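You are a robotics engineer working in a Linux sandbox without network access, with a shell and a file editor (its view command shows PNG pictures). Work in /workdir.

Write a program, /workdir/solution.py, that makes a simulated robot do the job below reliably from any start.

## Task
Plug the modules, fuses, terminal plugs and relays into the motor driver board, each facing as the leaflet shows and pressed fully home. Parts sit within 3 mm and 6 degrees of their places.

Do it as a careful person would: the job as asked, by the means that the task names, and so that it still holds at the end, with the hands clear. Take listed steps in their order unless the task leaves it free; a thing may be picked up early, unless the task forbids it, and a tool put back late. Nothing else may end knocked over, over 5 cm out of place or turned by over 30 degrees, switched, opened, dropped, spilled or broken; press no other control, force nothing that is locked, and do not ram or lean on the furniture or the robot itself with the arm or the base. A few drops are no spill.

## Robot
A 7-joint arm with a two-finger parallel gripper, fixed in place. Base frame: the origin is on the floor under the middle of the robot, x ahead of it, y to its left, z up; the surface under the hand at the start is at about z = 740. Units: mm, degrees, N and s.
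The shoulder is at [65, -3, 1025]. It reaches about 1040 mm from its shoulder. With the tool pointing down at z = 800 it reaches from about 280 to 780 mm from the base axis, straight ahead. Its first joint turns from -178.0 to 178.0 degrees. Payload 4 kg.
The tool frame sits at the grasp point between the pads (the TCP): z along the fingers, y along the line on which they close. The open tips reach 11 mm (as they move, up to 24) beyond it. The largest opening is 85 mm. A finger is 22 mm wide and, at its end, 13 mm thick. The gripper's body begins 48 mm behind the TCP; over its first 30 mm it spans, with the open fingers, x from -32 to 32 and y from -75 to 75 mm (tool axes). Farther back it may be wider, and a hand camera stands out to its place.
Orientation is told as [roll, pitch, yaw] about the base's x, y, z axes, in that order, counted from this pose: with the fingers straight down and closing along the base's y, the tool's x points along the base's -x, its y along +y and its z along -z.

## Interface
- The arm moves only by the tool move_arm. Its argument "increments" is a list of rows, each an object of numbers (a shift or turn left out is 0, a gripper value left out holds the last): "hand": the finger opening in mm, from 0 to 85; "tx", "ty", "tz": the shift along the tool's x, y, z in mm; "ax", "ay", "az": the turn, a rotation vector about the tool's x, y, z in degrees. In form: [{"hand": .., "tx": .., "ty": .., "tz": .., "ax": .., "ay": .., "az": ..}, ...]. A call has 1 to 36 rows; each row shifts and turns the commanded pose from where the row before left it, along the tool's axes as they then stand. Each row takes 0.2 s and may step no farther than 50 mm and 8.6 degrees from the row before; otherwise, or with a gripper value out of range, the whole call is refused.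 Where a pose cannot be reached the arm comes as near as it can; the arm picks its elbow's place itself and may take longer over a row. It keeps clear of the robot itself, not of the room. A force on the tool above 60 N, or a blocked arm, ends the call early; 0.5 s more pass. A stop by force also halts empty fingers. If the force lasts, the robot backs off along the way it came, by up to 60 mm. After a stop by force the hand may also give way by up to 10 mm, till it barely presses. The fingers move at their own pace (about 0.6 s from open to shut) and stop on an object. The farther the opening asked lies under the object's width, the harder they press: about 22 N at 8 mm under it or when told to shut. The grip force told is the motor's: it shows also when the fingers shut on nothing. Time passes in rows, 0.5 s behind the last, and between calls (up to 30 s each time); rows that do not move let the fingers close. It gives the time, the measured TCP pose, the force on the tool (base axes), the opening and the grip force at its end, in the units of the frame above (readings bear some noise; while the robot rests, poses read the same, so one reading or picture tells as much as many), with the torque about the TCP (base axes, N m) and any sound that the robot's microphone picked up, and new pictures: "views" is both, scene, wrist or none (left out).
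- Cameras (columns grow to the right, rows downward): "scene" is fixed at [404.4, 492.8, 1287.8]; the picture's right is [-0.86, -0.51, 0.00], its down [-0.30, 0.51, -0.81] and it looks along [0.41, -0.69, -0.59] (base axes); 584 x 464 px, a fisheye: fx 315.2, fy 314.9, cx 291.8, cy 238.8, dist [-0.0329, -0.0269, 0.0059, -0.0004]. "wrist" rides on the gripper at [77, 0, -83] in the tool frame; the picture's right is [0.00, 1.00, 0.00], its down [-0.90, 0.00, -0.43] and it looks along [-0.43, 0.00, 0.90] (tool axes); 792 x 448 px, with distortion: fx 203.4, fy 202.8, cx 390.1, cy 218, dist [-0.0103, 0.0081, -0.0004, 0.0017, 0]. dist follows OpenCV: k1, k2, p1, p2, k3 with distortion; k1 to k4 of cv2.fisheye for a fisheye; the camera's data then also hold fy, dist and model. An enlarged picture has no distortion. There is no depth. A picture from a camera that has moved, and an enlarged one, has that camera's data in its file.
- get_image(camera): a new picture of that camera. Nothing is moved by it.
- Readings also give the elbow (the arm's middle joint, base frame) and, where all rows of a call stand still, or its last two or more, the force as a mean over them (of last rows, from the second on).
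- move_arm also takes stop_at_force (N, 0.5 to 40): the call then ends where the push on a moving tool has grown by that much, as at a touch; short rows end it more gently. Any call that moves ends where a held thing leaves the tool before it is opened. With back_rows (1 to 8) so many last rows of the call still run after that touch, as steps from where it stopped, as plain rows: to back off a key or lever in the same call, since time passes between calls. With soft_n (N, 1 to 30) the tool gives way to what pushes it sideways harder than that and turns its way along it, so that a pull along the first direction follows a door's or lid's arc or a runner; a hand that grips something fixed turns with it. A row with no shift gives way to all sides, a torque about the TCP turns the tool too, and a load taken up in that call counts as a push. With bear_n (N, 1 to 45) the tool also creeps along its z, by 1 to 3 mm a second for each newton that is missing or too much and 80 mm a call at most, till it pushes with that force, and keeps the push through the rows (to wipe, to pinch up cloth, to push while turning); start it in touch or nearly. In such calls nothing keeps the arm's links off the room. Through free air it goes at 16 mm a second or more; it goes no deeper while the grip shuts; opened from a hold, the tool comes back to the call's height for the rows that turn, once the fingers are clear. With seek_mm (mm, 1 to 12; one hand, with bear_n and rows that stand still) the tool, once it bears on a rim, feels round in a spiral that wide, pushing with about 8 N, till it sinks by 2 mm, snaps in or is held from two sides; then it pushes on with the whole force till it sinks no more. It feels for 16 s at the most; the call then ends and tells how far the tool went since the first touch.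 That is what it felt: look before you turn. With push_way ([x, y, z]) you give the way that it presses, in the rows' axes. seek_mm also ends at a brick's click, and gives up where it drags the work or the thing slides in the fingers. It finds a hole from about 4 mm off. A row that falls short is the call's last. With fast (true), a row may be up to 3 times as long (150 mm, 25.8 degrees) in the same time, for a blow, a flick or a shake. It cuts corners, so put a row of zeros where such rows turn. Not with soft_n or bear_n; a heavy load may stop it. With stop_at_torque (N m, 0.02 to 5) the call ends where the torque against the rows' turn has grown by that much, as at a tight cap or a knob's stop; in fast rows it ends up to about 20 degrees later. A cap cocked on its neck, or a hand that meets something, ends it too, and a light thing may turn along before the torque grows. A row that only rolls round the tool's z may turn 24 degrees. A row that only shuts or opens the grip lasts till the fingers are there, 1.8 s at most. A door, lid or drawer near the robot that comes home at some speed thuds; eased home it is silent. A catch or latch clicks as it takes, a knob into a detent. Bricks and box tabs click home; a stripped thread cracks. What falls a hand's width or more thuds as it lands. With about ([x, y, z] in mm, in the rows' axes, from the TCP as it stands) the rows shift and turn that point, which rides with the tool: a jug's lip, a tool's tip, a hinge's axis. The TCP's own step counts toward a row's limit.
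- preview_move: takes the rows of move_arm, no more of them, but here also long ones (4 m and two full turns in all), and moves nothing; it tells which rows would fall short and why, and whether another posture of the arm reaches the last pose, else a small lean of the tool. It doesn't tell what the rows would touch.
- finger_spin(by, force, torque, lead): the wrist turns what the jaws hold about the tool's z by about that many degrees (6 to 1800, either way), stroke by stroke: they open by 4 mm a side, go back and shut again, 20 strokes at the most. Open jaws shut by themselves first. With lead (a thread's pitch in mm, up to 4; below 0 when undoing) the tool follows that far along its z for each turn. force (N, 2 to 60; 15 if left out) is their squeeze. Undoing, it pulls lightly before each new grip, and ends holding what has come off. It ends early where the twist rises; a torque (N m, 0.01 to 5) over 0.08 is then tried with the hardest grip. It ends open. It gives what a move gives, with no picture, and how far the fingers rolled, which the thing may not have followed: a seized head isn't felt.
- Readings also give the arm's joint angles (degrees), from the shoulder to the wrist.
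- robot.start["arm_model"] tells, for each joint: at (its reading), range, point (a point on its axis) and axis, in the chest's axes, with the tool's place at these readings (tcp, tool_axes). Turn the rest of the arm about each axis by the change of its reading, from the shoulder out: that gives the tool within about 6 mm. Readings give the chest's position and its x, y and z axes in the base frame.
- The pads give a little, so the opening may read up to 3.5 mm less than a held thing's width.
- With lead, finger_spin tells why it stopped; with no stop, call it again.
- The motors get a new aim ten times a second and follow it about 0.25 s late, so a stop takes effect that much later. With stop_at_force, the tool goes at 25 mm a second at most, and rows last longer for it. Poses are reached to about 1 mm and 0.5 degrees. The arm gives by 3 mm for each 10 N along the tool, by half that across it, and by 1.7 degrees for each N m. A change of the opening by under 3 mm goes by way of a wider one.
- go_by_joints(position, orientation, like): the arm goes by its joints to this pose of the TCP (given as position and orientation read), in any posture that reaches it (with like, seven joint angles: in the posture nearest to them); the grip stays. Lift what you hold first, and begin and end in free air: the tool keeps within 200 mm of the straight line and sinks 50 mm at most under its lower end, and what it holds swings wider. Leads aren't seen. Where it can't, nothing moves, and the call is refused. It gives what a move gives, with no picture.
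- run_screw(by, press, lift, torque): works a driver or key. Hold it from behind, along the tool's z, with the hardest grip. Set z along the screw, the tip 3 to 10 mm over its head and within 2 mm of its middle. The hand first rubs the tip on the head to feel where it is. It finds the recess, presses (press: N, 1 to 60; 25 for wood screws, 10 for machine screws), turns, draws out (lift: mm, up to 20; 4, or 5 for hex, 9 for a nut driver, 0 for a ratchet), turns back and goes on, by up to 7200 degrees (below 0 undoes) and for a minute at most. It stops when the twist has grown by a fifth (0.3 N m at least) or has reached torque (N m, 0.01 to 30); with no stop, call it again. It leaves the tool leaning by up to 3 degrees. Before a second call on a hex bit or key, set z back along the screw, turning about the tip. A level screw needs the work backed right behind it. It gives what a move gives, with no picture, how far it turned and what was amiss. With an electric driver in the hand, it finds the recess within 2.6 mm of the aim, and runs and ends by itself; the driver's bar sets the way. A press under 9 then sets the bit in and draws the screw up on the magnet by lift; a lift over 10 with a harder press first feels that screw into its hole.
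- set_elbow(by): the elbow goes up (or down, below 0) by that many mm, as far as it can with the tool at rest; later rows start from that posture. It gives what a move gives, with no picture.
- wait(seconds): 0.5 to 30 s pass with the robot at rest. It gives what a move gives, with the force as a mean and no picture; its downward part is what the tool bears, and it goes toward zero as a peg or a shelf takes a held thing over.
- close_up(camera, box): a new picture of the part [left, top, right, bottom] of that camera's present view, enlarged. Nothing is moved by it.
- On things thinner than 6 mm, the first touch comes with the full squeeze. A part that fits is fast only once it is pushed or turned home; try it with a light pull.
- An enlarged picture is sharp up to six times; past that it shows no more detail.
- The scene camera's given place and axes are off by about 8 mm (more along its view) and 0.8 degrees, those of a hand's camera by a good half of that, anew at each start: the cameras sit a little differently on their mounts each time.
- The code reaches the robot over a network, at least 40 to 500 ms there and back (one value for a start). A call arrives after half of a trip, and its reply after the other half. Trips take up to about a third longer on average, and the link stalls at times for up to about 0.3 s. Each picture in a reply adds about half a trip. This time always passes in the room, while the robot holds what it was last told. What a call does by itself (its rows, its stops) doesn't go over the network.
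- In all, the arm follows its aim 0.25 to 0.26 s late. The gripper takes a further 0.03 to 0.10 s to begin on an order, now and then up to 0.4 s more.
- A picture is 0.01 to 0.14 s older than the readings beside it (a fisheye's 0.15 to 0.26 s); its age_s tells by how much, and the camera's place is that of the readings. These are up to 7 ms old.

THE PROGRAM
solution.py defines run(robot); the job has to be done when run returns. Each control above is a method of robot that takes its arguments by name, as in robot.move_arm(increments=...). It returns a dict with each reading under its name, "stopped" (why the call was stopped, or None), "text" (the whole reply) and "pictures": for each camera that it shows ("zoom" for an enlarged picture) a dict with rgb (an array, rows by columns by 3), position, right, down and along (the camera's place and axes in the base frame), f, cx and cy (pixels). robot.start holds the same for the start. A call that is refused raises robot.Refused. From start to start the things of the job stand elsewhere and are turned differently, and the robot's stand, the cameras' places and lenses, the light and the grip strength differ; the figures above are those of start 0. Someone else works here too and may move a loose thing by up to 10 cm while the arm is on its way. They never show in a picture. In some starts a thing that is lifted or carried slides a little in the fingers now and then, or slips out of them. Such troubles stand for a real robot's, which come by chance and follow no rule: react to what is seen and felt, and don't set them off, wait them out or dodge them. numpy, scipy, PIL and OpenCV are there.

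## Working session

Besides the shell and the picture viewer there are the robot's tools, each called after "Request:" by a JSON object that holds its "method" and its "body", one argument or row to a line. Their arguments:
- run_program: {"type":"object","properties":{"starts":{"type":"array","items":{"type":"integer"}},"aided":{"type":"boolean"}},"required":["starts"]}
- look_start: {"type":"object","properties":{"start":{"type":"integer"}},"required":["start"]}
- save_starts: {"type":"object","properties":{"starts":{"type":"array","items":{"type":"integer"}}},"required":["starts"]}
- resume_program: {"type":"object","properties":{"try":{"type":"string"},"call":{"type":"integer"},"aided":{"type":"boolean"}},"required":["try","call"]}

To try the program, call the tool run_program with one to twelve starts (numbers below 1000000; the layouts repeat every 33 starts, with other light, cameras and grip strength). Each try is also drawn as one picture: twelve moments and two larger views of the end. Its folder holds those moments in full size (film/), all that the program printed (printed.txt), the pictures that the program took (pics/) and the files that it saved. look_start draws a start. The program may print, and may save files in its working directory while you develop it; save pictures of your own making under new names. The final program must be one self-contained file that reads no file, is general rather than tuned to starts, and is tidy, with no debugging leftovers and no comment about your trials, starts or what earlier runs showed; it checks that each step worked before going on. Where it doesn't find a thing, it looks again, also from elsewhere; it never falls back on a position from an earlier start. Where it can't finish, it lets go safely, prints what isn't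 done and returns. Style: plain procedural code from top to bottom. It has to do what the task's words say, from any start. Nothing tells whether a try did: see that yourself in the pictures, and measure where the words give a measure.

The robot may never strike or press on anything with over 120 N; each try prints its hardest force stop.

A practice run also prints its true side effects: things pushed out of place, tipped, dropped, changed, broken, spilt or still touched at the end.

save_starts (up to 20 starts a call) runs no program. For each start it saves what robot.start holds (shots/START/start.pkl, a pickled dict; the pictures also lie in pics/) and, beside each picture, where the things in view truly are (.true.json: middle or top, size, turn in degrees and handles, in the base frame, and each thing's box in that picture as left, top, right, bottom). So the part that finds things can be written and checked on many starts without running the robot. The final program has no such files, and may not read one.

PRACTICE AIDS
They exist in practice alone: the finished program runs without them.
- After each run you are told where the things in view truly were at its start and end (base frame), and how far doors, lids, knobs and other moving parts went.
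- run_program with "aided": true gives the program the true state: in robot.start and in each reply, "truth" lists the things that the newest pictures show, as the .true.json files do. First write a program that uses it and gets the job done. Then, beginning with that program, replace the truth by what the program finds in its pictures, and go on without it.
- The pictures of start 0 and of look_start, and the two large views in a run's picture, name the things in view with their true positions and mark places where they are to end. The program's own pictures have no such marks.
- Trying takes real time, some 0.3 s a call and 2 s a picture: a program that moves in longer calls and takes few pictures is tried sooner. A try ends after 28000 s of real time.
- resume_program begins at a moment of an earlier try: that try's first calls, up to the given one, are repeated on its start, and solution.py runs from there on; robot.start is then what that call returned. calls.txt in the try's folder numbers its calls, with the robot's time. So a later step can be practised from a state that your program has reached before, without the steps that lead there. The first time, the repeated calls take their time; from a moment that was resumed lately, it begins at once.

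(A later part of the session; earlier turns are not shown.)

```bash
cd /workdir; cat src/70_work.py
```

```text
# ---------------------------------------------------------------------------------------------
# Picking, setting down and plugging in
# ---------------------------------------------------------------------------------------------

SQUEEZE = 10  # how far under a part's width the fingers are told to shut
# Where the pins feel for their slots, along the pads and across them.
FEELING = [(0, 0), (0, 0), (1.6, 0), (-1.6, 0), (0, 1.3), (0, -1.3), (3, 0), (-3, 0)]


def without(parts, *excepted):
    return [part for part in parts if not any(part is other for other in excepted)]


def view_of(part):
    view = look(middle_of(part), 70)
    paint_backdrop(view, part)
    return view


def shift_seen(part):
    """How far a loose part lies from where it was seen, judged from here; None if it is gone."""
    stiffness = np.diag([3000.0] * 3 + [2, 2, 300])
    pose, agreement = fit_edges(part.name, part.pose, [view_of(part)], prior=(part.pose, stiffness))
    twist = difference(part.pose, pose, KINDS[part.name].middle)
    if agreement < 0.33 or np.linalg.norm(twist[3:]) > 1.8 or apart(pose, part.pose)[1] > 6:
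        return np.zeros(3) if part.confirmed else None
    return twist[3:] * [1, 1, 0] * (0.6 if agreement > 0.6 else 0)


def come_down(part, tool, tolerance):
    """Bring the fingers down beside a part, gently."""
    part.tried.append((inverse(part.pose) @ tool)[:3, :3])
    out = way_out(tool)
    slide(shifted(tool, 30 * out))
    if not feel(shifted(tool, 4 * out), 4, stride=4):
        feel(tool, 3, stride=1)
    if job.reading["stopped"] and apart(job.tool, tool)[0] > 2.5:
        raise Setback("the fingers met something on their way down")
    edge_to(tool, tolerance)


def hover(plan, opening):
    """Go to the pose over a plan's start; a side that there is no way to counts as tried."""
    try:
        travel(shifted(plan.tool, HOVER * way_out(plan.tool)), opening)
    except Setback:
        plan.part.tried.append((inverse(plan.part.pose) @ plan.tool)[:3, :3])
        raise


def push(plan):
    """Slide a loose part along with the shut fingertips."""
    hover(plan, 0)
    come_down(plan.part, plan.tool, 0.5)
    start = job.tool
    feel(shifted(job.aim, plan.length * plan.way), 6, stride=3)
    plan.part.pose = pushed(plan.part, plan.way, (job.tool - start)[:3, 3] @ plan.way)
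    end = shifted(job.tool, UP - 2 * plan.way)
    slide(end, stride=2)
    slide(shifted(end, HOVER * way_out(end)), stride=10)
    look_again(plan.part)


def pick(plan):
    """Take hold of a loose part and lift it."""
    part = plan.part
    hover(plan, plan.opening)
    shift = shift_seen(part)
    if shift is None:
        raise Setback("it isn't where it was")
    part.pose, tool = shifted(part.pose, shift), shifted(plan.tool, shift)
    come_down(part, tool, 0.45 if KINDS[part.name].symmetric else 0.7)
    part.grip = inverse(job.tool) @ part.pose
    part.grip[1, 3] = (inverse(tool) @ part.pose)[1, 3]
    set_fingers(max(plan.width - SQUEEZE, 0))
    part.width, part.first_grip = job.reading["opening"], part.grip
    if not max(plan.width - 6, 2) < part.width < plan.width + 3:
        set_fingers(plan.opening)
        raise Setback("the fingers didn't close on it as planned")
    job.held = part
    slide(shifted(tool, 6 * UP), stride=3)
    slide(shifted(tool, HOVER * UP), stride=15)
    measure_grip(part)


def measure_grip(part):
    """See how the held part sits in the fingers, where it may slide, turn or jam askew.

    Gives the fit, with its lead over the part facing the other way.
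    """
    name, middle, view = part.name, KINDS[part.name].middle, view_of(part)
    expected, closing = job.tool @ part.first_grip, job.tool[:3, 1]
    sight, level = unit(middle_of(part) - view.camera[:3, 3]), unit(np.cross(closing, UP))
    axes = np.kron(np.eye(2), np.c_[level, closing, np.cross(level, closing)])
    firm, loose = ((expected, axes @ np.diag(stiffness) @ axes.T)
                   for stiffness in ([2e4, 2000, 2e4, 15, 10, 8], [300, 100, 300, 6, 10, 0.5]))
    slips = [np.r_[np.radians(askew * sight + turned * closing), slid * np.cross(sight, closing)]
             for askew, turned, slid in itertools.product((0, -8, 8), (0, -18, 18), (0, -2.5, 2.5))]
    fits = [fit_edges(name, expected, [view], prior=firm)]
    fits += [fit_edges(name, twisted(expected, middle, slip), [view], prior=loose) for slip in slips]
    poses, stiff = [pose for pose, _ in fits], KINDS[name].area / 2
    moves = np.array([difference(expected, pose, middle) @ axes for pose in poses])
    merits = (np.array([edge_support(name, pose, view) for pose in poses])
              + fine_scores(name, poses, [view], doubt=0.5)[0] / 12
              - moves ** 2 @ [stiff, stiff, stiff, 0.7, 1, 0.15] - 4 * (np.arange(len(poses)) > 0))
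    fit, = rate_fits(name, [fits[merits.argmax()]], [view])
    part.pose, part.grip = fit.pose, inverse(job.tool) @ fit.pose
    if merits.argmax() > 0:
        part.first_grip = part.grip
    fit.lead = facing_lead(fit, [view])
    return fit


def let_go(part, spare):
    """Ease off, open the fingers by `spare` mm and draw them away."""
    follow([shifted(job.tool, 0.2 * UP)] * 2)
    job.held = None
    set_fingers(min(part.width + spare, 85), rows=3)
    start, out = job.aim, way_out(job.aim)
    slide(shifted(start, 10 * out), stride=5)
    slide(shifted(start, HOVER * out))


def lower_until_touch(goal):
    if not feel(shifted(goal, 5 * UP), 4, stride=4):
        feel(shifted(goal, -3 * UP), 2.5, stride=0.8)


def put_aside(part):
    """Set the held part down on a free stretch of the table, so that it can be gripped better."""
    for tool in resting_places(part):
        lying = tool @ part.grip
        try:
            travel(shifted(tool, HOVER * UP))
        except Setback:
            if job.held is None:
                raise
            continue
        measure_grip(part)
        if apart(lying @ inverse(part.grip), tool)[1] < 10:
            tool = lying @ inverse(part.grip)
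        slide(shifted(tool, 25 * UP))
        lower_until_touch(tool)
        let_go(part, 10)
        rest, found = rest_of(part.name, part.pose), look_again(part)
        if found is not None and rest_of(part.name, found.pose) != rest:
            job.toppled[part.name, rest] += 1
        return
    raise Setback("there is no place to set it down")


def pushes(home, start, stride):
    """Push down in steps from `start` mm above the tool pose `home`, giving way to the side.

    After each step it gives the tool's height above `home` and the force; it ends at a snap.
    """
    idle, aside = np.array(job.reading["ft_force"]), np.zeros(3)
    outward = unit((home[:3, 3] - job.shoulder) * [1, 1, 0])
    force, job.snapped = np.zeros(3), False
    for height in np.arange(start - stride, -40, -stride):
        goal = shifted(home, aside + height * UP - 0.06 * max(force[2], 0) * outward)
        moved = follow(straight(job.aim, goal, stride / 2 + 0.1) + [goal])
        force = job.reading["ft_force"] - idle
        yield job.tool[2, 3] - home[2, 3], force[2]
        if job.snapped or not moved or np.linalg.norm((job.tool - home)[:2, 3]) > 3.2:
            return
        aside[:2] += force[:2] / 8 * (force[2] > 2)


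def push_in(home, pins):
    """Push the held part's pins into the slots under them; tells whether they went in."""
    touch = None
    for height, force in pushes(home, pins + 1, 2.5):
        if job.snapped:
            return True
        if force < 2.5 and height < pins - 4.5:
            return False
        if touch is None and force > 2:
            touch = height
        if force > 15 and touch - height < 0.9:
            return False
        if force > 22:
            return True
    return False


def in_socket(name, pose, seat):
    """Whether a part at some pose has its pins in the socket and faces the right way."""
    x, y, height = (inverse(seat) @ pose)[:3, 3]
    return (np.hypot(x, y) < 2.2 and -3 < height < KINDS[name].pin_length - 0.5
            and min(apart(pose, turned)[1] for turned in twins(name, seat)) < 14)


def best_seat(part, seat):
    """The seat, turned by half a turn if that suits the grip; None if the grip doesn't allow it."""
    poses, widths = inverse(part.grip)[None], np.array([part.width])
    costs = [seating_costs(part, shifted(pose, 3 * UP), poses, widths)[0]
             for pose in twins(part.name, seat)]
    return twins(part.name, seat)[np.argmin(costs)] if np.isfinite(min(costs)) else None


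def plug_in(part, seat):
    """Feel the held part into its socket and let go of it there; tells whether that worked."""
    pins, seat = KINDS[part.name].pin_length, best_seat(part, seat)
    if seat is None:
        return False
    travel(shifted(seat @ inverse(part.grip), (pins + 40) * UP))
    for along, across in FEELING:
        slide(shifted(seat @ inverse(part.grip), (pins + 14) * UP))
        fit = measure_grip(part)
        if fit.agreement < 0.25 or min(part.lead, 200) + fit.lead < 0 or best_seat(part, seat) is None:
            return False
        home = seat @ inverse(part.grip)
        closing = unit(home[:3, 1] * [1, 1, 0])
        home = shifted(home, along * np.cross(closing, UP) + across * closing)
        slide(shifted(home, (pins + 12) * UP), stride=8)
        if feel(shifted(home, (pins + 3) * UP), 4, stride=3):
            slide(shifted(job.tool, 15 * UP), stride=5)
            continue
        edge_to(shifted(home, (pins + 2.5) * UP), 0.8)
        if push_in(home, pins):
            if not job.snapped:
                follow([shifted(job.tool, -1.5 * UP)] * 2)
                measure_grip(part)
            if job.snapped or in_socket(part.name, part.pose, seat):
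                let_go(part, 8)
                part.pose = seat
                return True
        slide(shifted(job.tool, (pins + 6) * UP), stride=4)
    return False


def looks_home(part, views):
    """Whether a plugged part shows in the views as it should at its seat."""
    stiffness = np.diag([3000, 3000, 3000, 5, 5, 5])
    fit, = rate_fits(part.name, [fit_edges(part.name, part.pose, views, prior=(part.pose, stiffness))],
                     views)
    distance, angle = apart(fit.pose, part.pose)
    return (fit.agreement > 0.4 and fit.match > 0.3 and distance < 2.2 and angle < 5
            and facing_lead(fit, views) > -30)


def press_home(part):
    """Press a part that stands in its socket with the fingertips; tells whether it feels home."""
    opening, top = KINDS[part.name].press
    turns = turn("z", [0, 180] if opening else [0, 180, 90, 270]) @ TOOL_DOWN
    tools = part.pose @ make_pose(turns, (top + tip_reach(opening)) * UP)
    openings = np.full(len(tools), opening)
    costs = reach_costs(tools) + room_costs(tools, openings, openings, surroundings(part))
    costs += abs(posture(tools)[0] - job.reading["joint angles"]).max(1) / 200
    home = tools[costs.argmin()]
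    travel(shifted(home, 45 * UP), opening)
    slide(shifted(home, 14 * UP))
    touched = feel(shifted(home, -2.5 * UP), 3, stride=2)
    height = job.tool[2, 3] - home[2, 3]
    if touched and height < KINDS[part.name].pin_length + 2:
        for height, force in pushes(home, height, 4):
            if force > 28 or height < -3:
                break
    slide(shifted(job.tool, 8 * UP), stride=4)
    slide(shifted(home, HOVER * UP))
    return touched and (job.snapped and abs(height) < 2.5 or -1.6 < height < 0.8)


def make_sure(part):
    """Look at a plugged part from two sides and press it; tells whether it is home."""
    views = []
    for _ in range(2):
        views.append(look_anew(middle_of(part), 80, views))
        paint_backdrop(views[-1], part)
    fit = search_pose(part.name, views, middle_of(part), 4, [part.pose, shifted(part.pose, 3 * UP)])
    if fit.agreement > 0.45 and fit.match > 0.3 and not in_socket(part.name, fit.pose, part.pose):
        return False
    return press_home(part)


def get_free():
    """After a setback: put down what is still held and lift the hand clear of everything."""
    part = job.held
    if part is not None:
        height = above_ground(place(part.pose, KINDS[part.name].hull)).min()
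        try:
            lower_until_touch(shifted(job.tool, -max(height, 0) * UP))
            let_go(part, 10)
        except Setback:
            pass
    tips = place(job.tool, corners(finger_boxes(0, 85)).reshape(-1, 3))[:, 2].min()
    if tips < job.table + HOVER:
        slide(shifted(job.tool, (job.table + HOVER + 5 - tips) * UP), stride=8)


def look_again(part):
    """Forget where a part was and find it afresh; gives it, or None if it is lost."""
    job.loose, job.fitted = without(job.loose, part), without(job.fitted, part)
    point, known = middle_of(part), list(job.loose)
    if not (above_ground(point) < 30 and inspect(point) and part.name not in missing()):
        search_for(part.name, point)
    found = min((other for other in without(job.loose, *known) if other.name == part.name),
                key=lambda other: np.linalg.norm(middle_of(other) - point), default=None)
    if found is not None:
        found.pose = min(twins(part.name, found.pose), key=lambda pose: apart(pose, part.pose)[1])
        found.tried, found.confirmed = part.tried, apart(found.pose, part.pose)[0] < 2.5
    return found


def plans(name, seat):
    """Steps that would bring one of a kind of part nearer to a seat, the best first.

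    What lies on the socket is taken away first. A part that can't be gripped is pushed to
    where it can be; failing that, its neighbours are moved.
    """
    parts = sorted((part for part in job.loose if part.name == name),
                   key=lambda part: apart(part.pose, job.tool)[0] + 200 * len(part.tried))
    yield from (SimpleNamespace(action="press", part=part)
                for part in parts if in_socket(name, part.pose, seat))
    room = KINDS[name].solid + [[-2, -2, 0], [2, 2, 30]]
    in_the_way = [part for part in job.loose if clearance(seat[None], room, [part_body(part)])[0] < 0]
    targets = in_the_way or parts
    yield from (plan_grip(part, seat if part.name == name else None) for part in targets)
    yield from map(plan_push, targets)
    neighbours = [other for part in targets for other in without(job.loose, part)
                  if apart(part.pose, other.pose)[0] < 80]
    yield from map(plan_grip, neighbours)
    yield from map(plan_push, neighbours)


def carry_out(plan, seat):
    """Take one step towards filling a seat; tells whether its part is home now."""
    part, job.snapped = plan.part, False
    if plan.action == "push":
        push(plan)
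        return False
    if plan.action != "press":
        pick(plan)
        if plan.action == "move" or not plug_in(part, seat):
            put_aside(part)
            return False
    part.pose = seat
    job.loose, job.fitted = without(job.loose, part), job.fitted + [part]
    if job.snapped and looks_home(part, [view_of(part)]) or make_sure(part):
        return True
    look_again(part)
    return False


def fill(spot, attempts):
    """Get a part into one of the PLACES; tells whether it is home."""
    label, name, _, _ = spot
    seat = seat_of(spot)
    for attempt in range(attempts):
        if attempt == 8:
            job.loose = []
            follow_up(survey(), 1.0, -2.5)
        if not any(part.name == name for part in job.loose):
            search_for(name)
        plan = next(filter(None, plans(name, seat)), None)
        if plan is None:
            return False
        try:
            if carry_out(plan, seat):
                return True
        except (Setback, job.robot.Refused) as setback:
            print(f"{label}: {setback}")
            get_free()
            look_again(plan.part)
    return False


def review():
    """Look over the board once more; a place whose part doesn't pass goes back on the list."""
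    views = board_views(0)
    for spot in [spot for spot in PLACES if spot not in job.todo]:
        part = min(job.fitted, key=lambda part: apart(part.pose, seat_of(spot))[0])
        near = sorted((view for view in views if inside(view, project(view, middle_of(part)), 40)),
                      key=lambda view: -pixels_per_mm(view, middle_of(part)))[:3]
        for view in near:
            paint_backdrop(view, part)
        try:
            home = near and looks_home(part, near) or make_sure(part)
        except Setback:
            home = False
        if not home:
            job.todo.append(spot)
            look_again(part)


def begin(robot):
    """Note what the robot tells of itself at the start."""
    job.robot, job.random = robot, np.random.default_rng(0)
    job.held, job.board, job.leaflet, job.loose, job.fitted = None, None, None, [], []
    job.offsets = []
    job.todo, job.snapped, job.surveys, job.toppled = list(PLACES), False, 0, Counter()
    note(robot.start)
    job.aim = job.tool
    pan, lift = robot.start["arm_model"]["point"][:2]
    chest = make_pose(np.transpose(robot.start["chest axes"]), robot.start["chest position"])
    job.shoulder = place(chest, np.array([pan[0], pan[1], lift[2]]))
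    wrist = robot.start["pictures"]["wrist"]
    job.mount = inverse(job.tool) @ camera_pose(wrist)
    job.lens = SimpleNamespace(size=np.array(wrist["rgb"].shape[1::-1]), focal=wrist["f"],
                               centre=np.array([wrist["cx"], wrist["cy"]]))


def run(robot):
    begin(robot)
    try:
        follow_up(set_up(), 1.0, -2.5)
        for name in missing():
            if name in missing():
                search_for(name)
        for attempts in (16, 8, 5):
            for spot in list(job.todo):
                if fill(spot, attempts):
                    job.todo.remove(spot)
            review()
            if not job.todo:
                break
        travel(aimed(0, 0, job.board[:3, 3], 280), 85)
    except (Setback, robot.Refused) as setback:
        print(f"Stopped: {setback}")
        get_free()
    print("Not done: " + ", ".join(spot[0] for spot in job.todo) if job.todo else "All parts are home.")
```

```bash
cd /workdir; cat src/40_motion.py; cat src/20_geometry.py
```

```text
# ---------------------------------------------------------------------------------------------
# Moving
# ---------------------------------------------------------------------------------------------

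ROW_KEYS = ("tx", "ty", "tz", "ax", "ay", "az")


class Setback(Exception):
    """A step didn't work out; the part has to be looked at and planned for again."""


def note(reply):
    axes = Rotation.from_euler("xyz", reply["orientation"], degrees=True).as_matrix() @ TOOL_DOWN
    job.reading, job.tool = reply, make_pose(axes, reply["position"])
    job.snapped |= "snap" in str(reply.get("heard"))
    if job.held is not None:
        job.held.pose = job.tool @ job.held.grip


def check_hold():
    if job.held is not None and job.reading["opening"] < job.held.width - 4.5:
        job.held, job.aim = None, job.tool
        raise Setback("it slipped out of the fingers")


def rows_through(poses):
    """The rows that take the commanded pose through the poses."""
    steps = inverse(np.array([job.aim] + list(poses[:-1]))) @ np.array(poses)
    turns = Rotation.from_matrix(steps[:, :3, :3]).as_rotvec(degrees=True)
    return [dict(zip(ROW_KEYS, map(float, row))) for row in np.c_[steps[:, :3, 3], turns]]


def straight(start, end, stride):
    """Poses on the straight way to `end`, at most `stride` mm and a quarter as many degrees apart."""
    distance, angle = apart(start, end)
    count = max(1, int(np.ceil(max(distance / stride, angle / min(max(stride / 4, 1), 8)))))
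    shares = np.arange(1, count + 1)[:, None] / count
    return list(twisted(start, np.zeros(3), shares * difference(start, end)))


def follow(poses, opening=None, **options):
    """Move through the poses, one row each; tells whether the arm went on to the end."""
    for first in range(0, len(poses), 36):
        way = np.array([job.aim] + list(poses[first:first + 36]))
        rows = rows_through(way[1:])
        if opening is not None:
            rows[0]["hand"] = float(opening)
        note(job.robot.move_arm(increments=rows, **options))
        check_hold()
        if job.reading["stopped"]:
            fine = np.array([pose for pair in zip(way, way[1:]) for pose in straight(*pair, 0.3)])
            job.aim = fine[np.linalg.norm(fine[:, :3, 3] - job.tool[:3, 3], axis=1).argmin()]
            if apart(job.aim, job.tool)[0] > 2 or apart(job.aim, job.tool)[1] > 1:
                job.aim = job.tool
            return False
        job.aim = way[-1]
    return True


def correct_aim(gain):
    """Draw the estimate of the commanded pose towards the pose that the free tool has taken."""
    job.aim = twisted(job.aim, np.zeros(3), gain * difference(job.aim, job.tool))


def slide(goal, stride=20, opening=None):
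    """Move straight through free air."""
    arrived = follow(straight(job.aim, goal, stride) + [goal], opening)
    correct_aim(0.35)
    return arrived


def edge_to(goal, tolerance):
    """Get to a nearby pose within a tolerance, if the joints allow that."""
    for _ in range(6):
        follow([goal] * 2)
        if apart(job.tool, goal)[0] < tolerance or job.reading["stopped"]:
            break
        correct_aim(0.6)
        tolerance *= 1.15


def feel(goal, force, stride=2):
    """Move straight until something pushes back; tells whether it did."""
    return not follow(straight(job.aim, goal, stride), stop_at_force=force)


def set_fingers(opening, rows=4):
    follow([job.aim] * rows, opening)


def to_polar(pose, last_joint):
    """Radius, bearing and height about the shoulder, the tool's lean (2) and its roll."""
    x, y, z = pose[:3, 3] - job.shoulder
    bearing = np.degrees(np.arctan2(y, x))
    axes = turn("z", -bearing) @ pose[:3, :3]
    lean = unit(np.cross(-UP, axes[:, 2])) * np.arccos(np.clip(-axes[2, 2], -1, 1))
    level = Rotation.from_rotvec(-lean).as_matrix() @ axes
    roll = np.degrees(np.arctan2(level[1, 0], level[0, 0]))
    roll += 360 * np.round((last_joint - roll) / 360)
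    return np.array([np.hypot(x, y), bearing, z, *np.degrees(lean[:2]), roll])


def from_polar(polar):
    radius, bearing, height = polar[:, :3].T
    lean = Rotation.from_rotvec(np.c_[polar[:, 3:5], 0 * radius], degrees=True).as_matrix()
    frame = turn("z", bearing)
    return make_pose(frame @ lean @ turn("z", polar[:, 5] + 180) @ TOOL_DOWN,
                     job.shoulder + radius[:, None] * frame[:, :, 0] + height[:, None] * UP)


def row_lengths(poses):
    """How many full rows it takes from each pose to the next."""
    steps = inverse(poses[:-1]) @ poses[1:]
    return np.maximum(np.linalg.norm(steps[:, :3, 3], axis=1) / 46,
                      np.degrees(Rotation.from_matrix(steps[:, :3, :3]).magnitude()) / 7.9)


def route(stations):
    """Poses, a quarter of a row apart, through stations in polar form, slowing down at each."""
    poses = [from_polar(stations[0][None])[0]]
    for start, end in zip(stations, stations[1:]):
        shares = np.linspace(0, 1, 21)
        way = np.r_[0, np.cumsum(row_lengths(from_polar(start + shares[:, None] * (end - start))))]
        if way[-1] > 0.01:
            rows = int(np.ceil(way[-1] + 0.6))
            pace = np.repeat(np.r_[np.ones(rows - 1), 0.4], 4)
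            shares = np.interp(np.cumsum(pace) / pace.sum() * way[-1], way, shares)
            poses += list(from_polar(start + shares[:, None] * (end - start)))
    return np.array(poses)


def room_around(poses, openings, bodies, enough):
    """The least gap between the bodies and the hand with what it holds, at each pose."""
    boxes = np.r_[finger_boxes(min(openings), max(openings)), hand_boxes(max(openings))]
    gaps = clearance(poses, boxes, bodies, enough)
    if job.held is not None:
        solid = KINDS[job.held.name].solid
        gaps = np.minimum(gaps, clearance(poses @ job.held.grip, solid, bodies, enough))
    return gaps


def keeps_clear(poses, openings, bodies, margin=14):
    """Whether a way keeps a margin from the bodies; near its ends it may be as close as they are."""
    gaps = room_around(poses, openings, bodies, margin)
    way = np.r_[0, np.cumsum(row_lengths(poses))]
    needed = np.minimum(np.minimum(gaps[0] + 3 * way, gaps[-1] + 3 * (way[-1] - way)), margin)
    return (gaps >= needed - 3).all()


def routes(goal):
    """Ways to a goal: the direct one, then higher ones, then those that begin or end along the tool."""
    poses = job.aim, goal
    last_joints = job.reading["joint angles"][6], posture(goal[None])[0][0, 6]
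    start, end = map(to_polar, poses, last_joints)
    yield [start, end]
    for backs, height in itertools.product(((0, 0), (0, 90), (90, 0), (90, 90)),
                                           (90, 110, 135, 180, 250)):
        height += job.table - job.shoulder[2]
        drawn = [shifted(pose, -back * pose[:3, 2]) for pose, back in zip(poses, backs)]
        above = [np.r_[polar[:2], max(polar[2], height), polar[3:]]
                 for polar in map(to_polar, drawn, last_joints)]
        upright = [np.r_[np.clip(polar[0], 380, 520), polar[1], height, 0, 0, polar[5]]
                   for polar in above]
        for between in ([], upright[:1], upright[1:], upright):
            yield [start, above[0], *between, above[1], end]


def falls_short(poses):
    """Whether the arm itself says that it couldn't follow the poses."""
    picks = np.unique(np.linspace(0, len(poses) - 1, 36).round().astype(int))
    try:
        reply = job.robot.preview_move(increments=rows_through([poses[pick] for pick in picks]))
    except job.robot.Refused:
        return True
    return "would fall short" in reply


def within_reach(poses):
    """Whether a way stays within easy reach once it has got there."""
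    fine = np.isfinite(posture(poses)[1])
    return fine[fine.argmax():].all()


def unwind():
    """Bring a wound-up arm back to its usual posture, in the free air high above the table."""
    start = to_polar(job.aim, job.reading["joint angles"][6])
    high = np.array([380, start[1], job.table + 330 - job.shoulder[2], 0, 0, start[5]])
    follow(list(route([start, start + [0, 0, 70, 0, 0, 0], high])[4::4]))
    for lean, roll in itertools.product((40, 20, 0), (0, 90, -90)):
        rest = from_polar(np.array([[high[0] + 5 * lean, *high[1:3], 0, -lean, roll]]))
        angles = Rotation.from_matrix(rest[0, :3, :3] @ TOOL_DOWN).as_euler("xyz", degrees=True)
        try:
            note(job.robot.go_by_joints(position=rest[0, :3, 3].tolist(), orientation=angles.tolist(),
                                        like=posture(rest)[0][0].tolist()))
        except job.robot.Refused:
            continue
        break
    job.aim = job.tool
    check_hold()


def travel(goal, opening=None):
    """Go to a pose on a way that is free and within reach."""
    if abs(job.reading["joint angles"][2]) > 90 or abs(job.reading["joint angles"][4]) > 105:
        unwind()
    openings = [job.reading["opening"]] + [opening] * (opening is not None)
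    for stations in routes(goal):
        poses = route(stations)
        if len(poses) < 2:
            return slide(goal, opening=opening)
        rows = list(poses[4::4])
        if not (keeps_clear(poses, openings, [table_body(TALLEST_PART)])
                and keeps_clear(poses, openings, surroundings(but=job.held))
                and within_reach(poses[4::2]) and not falls_short(rows)):
            continue
        arrived = follow(rows + [goal], opening)
        distance, angle = apart(job.tool, goal)
        correct_aim(0.8 if distance < 4 and angle < 2 else 1)
        if not arrived or distance > 8 or angle > 4:
            raise Setback(f"the arm was stopped on its way ({job.reading['stopped']})")
        return
    raise Setback("there is no free way for the arm")


# ---------------------------------------------------------------------------------------------
# Poses, rays, collisions and reach
# ---------------------------------------------------------------------------------------------

UP = np.array([0.0, 0.0, 1.0])
TOOL_DOWN = np.diag([-1.0, 1.0, -1.0])


def turn(axis, degrees):
    """The rotation matrix (or stack of them) about the x, y or z axis."""
    vector = np.radians(np.asarray(degrees, float))[..., None] * np.eye(3)["xyz".index(axis)]
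    return Rotation.from_rotvec(vector).as_matrix()


def make_pose(axes=np.eye(3), position=(0, 0, 0)):
    axes, position = np.asarray(axes, float), np.asarray(position, float)
    pose = np.zeros(np.broadcast_shapes(axes.shape[:-2], position.shape[:-1]) + (4, 4))
    pose[..., :3, :3], pose[..., :3, 3], pose[..., 3, 3] = axes, position, 1
    return pose


def inverse(pose):
    axes = np.swapaxes(pose[..., :3, :3], -1, -2)
    return make_pose(axes, -(axes @ pose[..., :3, 3:])[..., 0])


def shifted(pose, offset):
    return make_pose(pose[..., :3, :3], pose[..., :3, 3] + offset)


def place(pose, points):
    """Points given in a pose's frame, in the base frame."""
    return points @ pose[:3, :3].T + pose[:3, 3]


def place_many(poses, points):
    return points @ np.swapaxes(poses[:, :3, :3], 1, 2) + poses[:, None, :3, 3]


def twisted(pose, pivot, twist):
    """A pose turned about its own point `pivot` by twist[:3] (radians), then shifted by twist[3:]."""
    axes = Rotation.from_rotvec(twist[..., :3]).as_matrix() @ pose[..., :3, :3]
    return make_pose(axes, pose[..., :3, 3] + (pose[..., :3, :3] - axes) @ pivot + twist[..., 3:])


def difference(pose, other, pivot=np.zeros(3)):
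    """The twist that takes `pose` to `other`."""
    rotation = Rotation.from_matrix(other[:3, :3] @ pose[:3, :3].T).as_rotvec()
    return np.r_[rotation, place(other, pivot) - place(pose, pivot)]


def apart(pose, other, pivot=np.zeros(3)):
    """The distance and the angle between two poses."""
    twist = difference(pose, other, pivot)
    return np.linalg.norm(twist[3:]), np.degrees(np.linalg.norm(twist[:3]))


def unit(vectors):
    return vectors / np.maximum(np.linalg.norm(vectors, axis=-1, keepdims=True), 1e-9)


def levelled(pose, pivot, down):
    """A pose tipped about its own point `pivot` until its own direction `down` points down."""
    axis = np.cross(pose[:3, :3] @ down, -UP)
    angle = np.arctan2(np.linalg.norm(axis), -(pose[:3, :3] @ down)[2])
    return twisted(pose, pivot, np.r_[unit(axis + [1e-7, 0, 0]) * angle, 0, 0, 0])


def cast(boxes, origin, rays):
    """Where rays first meet the boxes: distance in ray lengths, box (-1 for none), face axis."""
    steps = (1 / np.where(abs(rays) < 1e-9, 1e-9, rays)).astype(np.float32)
    origin = np.broadcast_to(origin, rays.shape).astype(np.float32)
    boxes = boxes.astype(np.float32)
    entries, leave = [], np.inf
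    for axis in range(3):
        low = (boxes[:, 0, axis] - origin[:, axis, None]) * steps[:, axis, None]
        high = (boxes[:, 1, axis] - origin[:, axis, None]) * steps[:, axis, None]
        entries.append(np.minimum(low, high))
        leave = np.minimum(leave, np.maximum(low, high))
    enter = np.maximum(np.maximum(entries[0], entries[1]), entries[2])
    enter[(enter > leave) | (leave < 0)] = np.inf
    rows, first = np.arange(len(rays)), enter.argmin(1)
    distance = enter[rows, first]
    face = np.argmax([entry[rows, first] for entry in entries], axis=0)
    return distance, np.where(np.isfinite(distance), first, -1), face


def hidden(bodies, eye, points):
    """Which points lie behind one of the (pose, boxes) bodies, seen from `eye`."""
    behind = np.zeros(len(points), bool)
    for pose, boxes in bodies:
        back = inverse(pose)
        origin = place(back, eye)
        rays = place(back, points) - origin
        behind |= (1 - cast(boxes, origin, rays)[0]) * np.linalg.norm(rays, axis=1) > 0.8
    return behind


def oriented(poses, boxes):
    """Centres, axes and half sizes of boxes (B, or P x B) at P poses, as flat arrays."""
    poses = poses.reshape(-1, 4, 4)
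    boxes = np.broadcast_to(boxes, (len(poses),) + boxes.shape[-3:])
    centres = np.einsum("pij,pbj->pbi", poses[:, :3, :3], boxes.mean(2)) + poses[:, None, :3, 3]
    halves = (boxes[:, :, 1] - boxes[:, :, 0]) / 2
    axes = np.repeat(poses[:, :3, :3], boxes.shape[1], axis=0)
    return centres.reshape(-1, 3), axes, halves.reshape(-1, 3)


def clearance(poses, boxes, bodies, enough=6.0):
    """For each pose, the least gap (up to `enough`) between its boxes and the (pose, boxes) bodies."""
    centres, axes, halves = oriented(poses, boxes)
    extents = np.einsum("nij,nj->ni", abs(axes), halves) + enough
    low, high = (centres - extents).T.copy(), (centres + extents).T.copy()
    lowest, highest = low.min(1, initial=np.inf), high.max(1, initial=-np.inf)
    gaps = np.full(len(centres), float(enough))
    following, last = [1, 2, 0], [2, 0, 1]
    for body in bodies:
        for centre, frame, half in zip(*oriented(*body)):
            start, end = centre - abs(frame) @ half, centre + abs(frame) @ half
            if (start > highest).any() or (end < lowest).any():
                continue
            near = np.flatnonzero(((low < end[:, None]) & (high > start[:, None])).all(0))
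            if not len(near):
                continue
            own = halves[near]
            cos = np.swapaxes(axes[near], 1, 2) @ frame
            size = abs(cos)
            offset = np.einsum("nji,nj->ni", axes[near], centre - centres[near])
            own_faces = abs(offset) - own - size @ half
            its_faces = (abs(np.einsum("nij,ni->nj", cos, offset)) - half
                         - np.einsum("nij,ni->nj", size, own))
            crossings = (abs(offset[:, last, None] * cos[:, following]
                             - offset[:, following, None] * cos[:, last])
                         - own[:, following, None] * size[:, last]
                         - own[:, last, None] * size[:, following]
                         - half[following] * size[:, :, last] - half[last] * size[:, :, following])
            sines = np.sqrt(np.maximum(1 - cos ** 2, 1e-9))
            crossings = np.where(sines > 0.1, crossings / sines, -np.inf)
            gap = np.max([own_faces.max(1), its_faces.max(1), crossings.max((1, 2))], axis=0)
            gaps[near] = np.minimum(gaps[near], gap)
    return gaps.reshape(-1, boxes.shape[-3]).min(1)


def tip_reach(opening):
    """How far the fingertips stand beyond the TCP; they swing out as the fingers shut."""
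    return 24 - 57.15 + np.sqrt(57.15 ** 2 - (np.asarray(opening) / 2 - 5) ** 2)


def finger_boxes(inner, outer):
    """The room that the two fingers take between two openings (arrays give one pair for each)."""
    inner, outer = np.broadcast_arrays(np.asarray(inner, float), np.asarray(outer, float))
    side = np.full(inner.shape, FINGER_WIDTH / 2)
    back, tip = tip_reach(outer) - FINGER_LENGTH, tip_reach(inner)
    near, far = inner / 2, outer / 2 + FINGER_THICKNESS
    boxes = np.array([[[-side, near, back], [side, far, tip]],
                      [[-side, -far, back], [side, -near, tip]]])
    return np.moveaxis(boxes, (0, 1, 2), (-3, -2, -1))


def hand_boxes(opening):
    """The hand behind its fingers."""
    knuckles = box(0, 0, 38, opening + 64, -48, tip_reach(opening) - 34)
    return np.r_[[knuckles], HAND]


def joint_angles(poses, roll):
    """Joint angles for TCP poses with the upper arm rolled by `roll`, and which are within limits."""
    axes = poses[:, :3, :3]
    roll = np.broadcast_to(np.asarray(roll, float), len(poses))
    wrist = poses[:, :3, 3] - WRIST * axes[:, :, 2] - job.shoulder
    cosine = ((wrist ** 2).sum(1) - UPPER_ARM ** 2 - FOREARM ** 2) / (2 * UPPER_ARM * FOREARM)
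    elbow = np.degrees(np.arccos(np.clip(cosine, -1, 1)))
    forearm = turn("z", -roll) @ turn("y", elbow)
    arm = UPPER_ARM * UP + FOREARM * forearm[:, :, 2]
    spare = wrist[:, 0] ** 2 + wrist[:, 1] ** 2 - arm[:, 1] ** 2
    radius = np.sqrt(np.maximum(spare, 1))
    pan = np.degrees(np.arctan2(wrist[:, 1], wrist[:, 0]) - np.arctan2(arm[:, 1], radius))
    lift = np.degrees(np.arctan2(radius, wrist[:, 2]) - np.arctan2(arm[:, 0], arm[:, 2]))
    rest = np.swapaxes(turn("z", pan) @ turn("y", lift) @ forearm, 1, 2) @ axes @ turn("z", 180)
    bend = np.where(rest[:, 0, 2] < 0, -1, 1)  # the wrist bends either way rather than wind up
    angles = np.c_[pan, lift, roll, elbow,
                   -np.degrees(np.arctan2(bend * rest[:, 1, 2], bend * rest[:, 0, 2])),
                   bend * np.degrees(np.arccos(np.clip(rest[:, 2, 2], -1, 1))),
                   -np.degrees(np.arctan2(bend * rest[:, 2, 1], -bend * rest[:, 2, 0]))]
    return angles, (abs(angles) < JOINT_LIMITS).all(1) & (elbow > 18) & (spare > 130 ** 2)


def posture(poses):
    """The easiest joint angles for each TCP pose, and their strain (infinite if out of reach)."""
    best, strain = np.zeros((len(poses), 7)), np.full(len(poses), np.inf)
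    for roll in (0, 15, -15, 35, -35, 55, -55):
        todo = np.flatnonzero(strain > abs(roll) / 35)
        if not len(todo):
            break
        angles, fine = joint_angles(poses[todo], roll)
        room = np.c_[JOINT_LIMITS - abs(angles), angles[:, 3] - 18].min(1)
        cost = abs(roll) / 35 + (angles[:, 4] / 80) ** 2 + np.clip(1 - room / 12, 0, 1)
        cost[~fine] = np.inf
        better = cost < strain[todo]
        best[todo[better]], strain[todo[better]] = angles[better], cost[better]
    return best, strain


@lru_cache(maxsize=None)
def rests(name):
    """The ways in which a part can lie: its direction that points down, and the tip it takes to fall."""
    kind = KINDS[name]
    volumes = np.prod(kind.solid[:, 1] - kind.solid[:, 0], axis=1)
    weight = volumes @ kind.solid.mean(1) / volumes.sum()
    found = []
    for plane in np.unique(ConvexHull(kind.hull).equations.round(6), axis=0):
        down, across = plane[:3], np.linalg.svd(plane[None, :3])[2][1:]
        feet = kind.hull[abs(kind.hull @ down + plane[3]) < 0.01]
        margin = -ConvexHull((feet - weight) @ across.T).equations[:, 2].max()
        if margin > 0:
            found.append((down, np.degrees(np.arctan2(margin, -plane[3] - weight @ down))))
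    return found


def twins(name, pose):
    """The poses in which a part is the same as at this one."""
    return [pose, pose @ make_pose(turn("z", 180))] if KINDS[name].symmetric else [pose]


def rest_of(name, pose):
    """The number of the way to lie that is nearest to a pose."""
    return int(np.argmin([pose[2, :3] @ down for down, _ in rests(name)]))


@lru_cache(maxsize=None)
def relief():
    """The fixture's height over the table in millimetre cells, with the board in the middle."""
    heights = np.zeros((241, 801), np.float32)
    for low, high in FIXTURE.boxes:
        left, near, right, far = np.round(np.r_[low[:2] + [401, 121], high[:2] + [400, 120]]).astype(int)
        heights[near:far, left:right] = high[2] + BOARD_HEIGHT
    return heights


def lookup(image, pixels):
    """The image's values at the nearest pixels."""
    columns = np.clip(pixels[..., 0] + 0.5, 0, image.shape[1] - 1).astype(int)
    rows = np.clip(pixels[..., 1] + 0.5, 0, image.shape[0] - 1).astype(int)
    return image[rows, columns]


def above_ground(points):
    """How high points are over the table or the fixture."""
    cells = place(inverse(job.board), points)[..., :2] + [400, 120]
    return points[..., 2] - job.table - lookup(relief(), cells)


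def table_body(raised=0):
    return make_pose(), np.array([box(600, 0, 1600, 2400, job.table - 100, job.table + raised)])


def leaflet_bodies():
    """The leaning sheet and the stand behind it."""
    sheet = box(0, 6, LEAFLET_WIDTH + 8, 20, 0, LEAFLET_LENGTH + 4)
    stand = box(0, LEAFLET_DEPTH / 2, LEAFLET_WIDTH + 8, LEAFLET_DEPTH + 4, 0, 5)
    return [(job.leaflet @ make_pose(turn("x", -LEAFLET_LEAN)), np.array([sheet])),
            (job.leaflet, np.array([stand]))]


def part_body(part):
    return part.pose, KINDS[part.name].solid


def middle_of(part):
    return place(part.pose, KINDS[part.name].middle)


def surroundings(but=None):
    """All that the hand must keep clear of, as (pose, boxes) bodies."""
    bodies = [table_body()]
    if job.board is not None:
        bodies.append((job.board, FIXTURE.boxes))
    if job.leaflet is not None:
        bodies += leaflet_bodies()
    return bodies + [part_body(part) for part in job.loose + job.fitted if part is not but]
```

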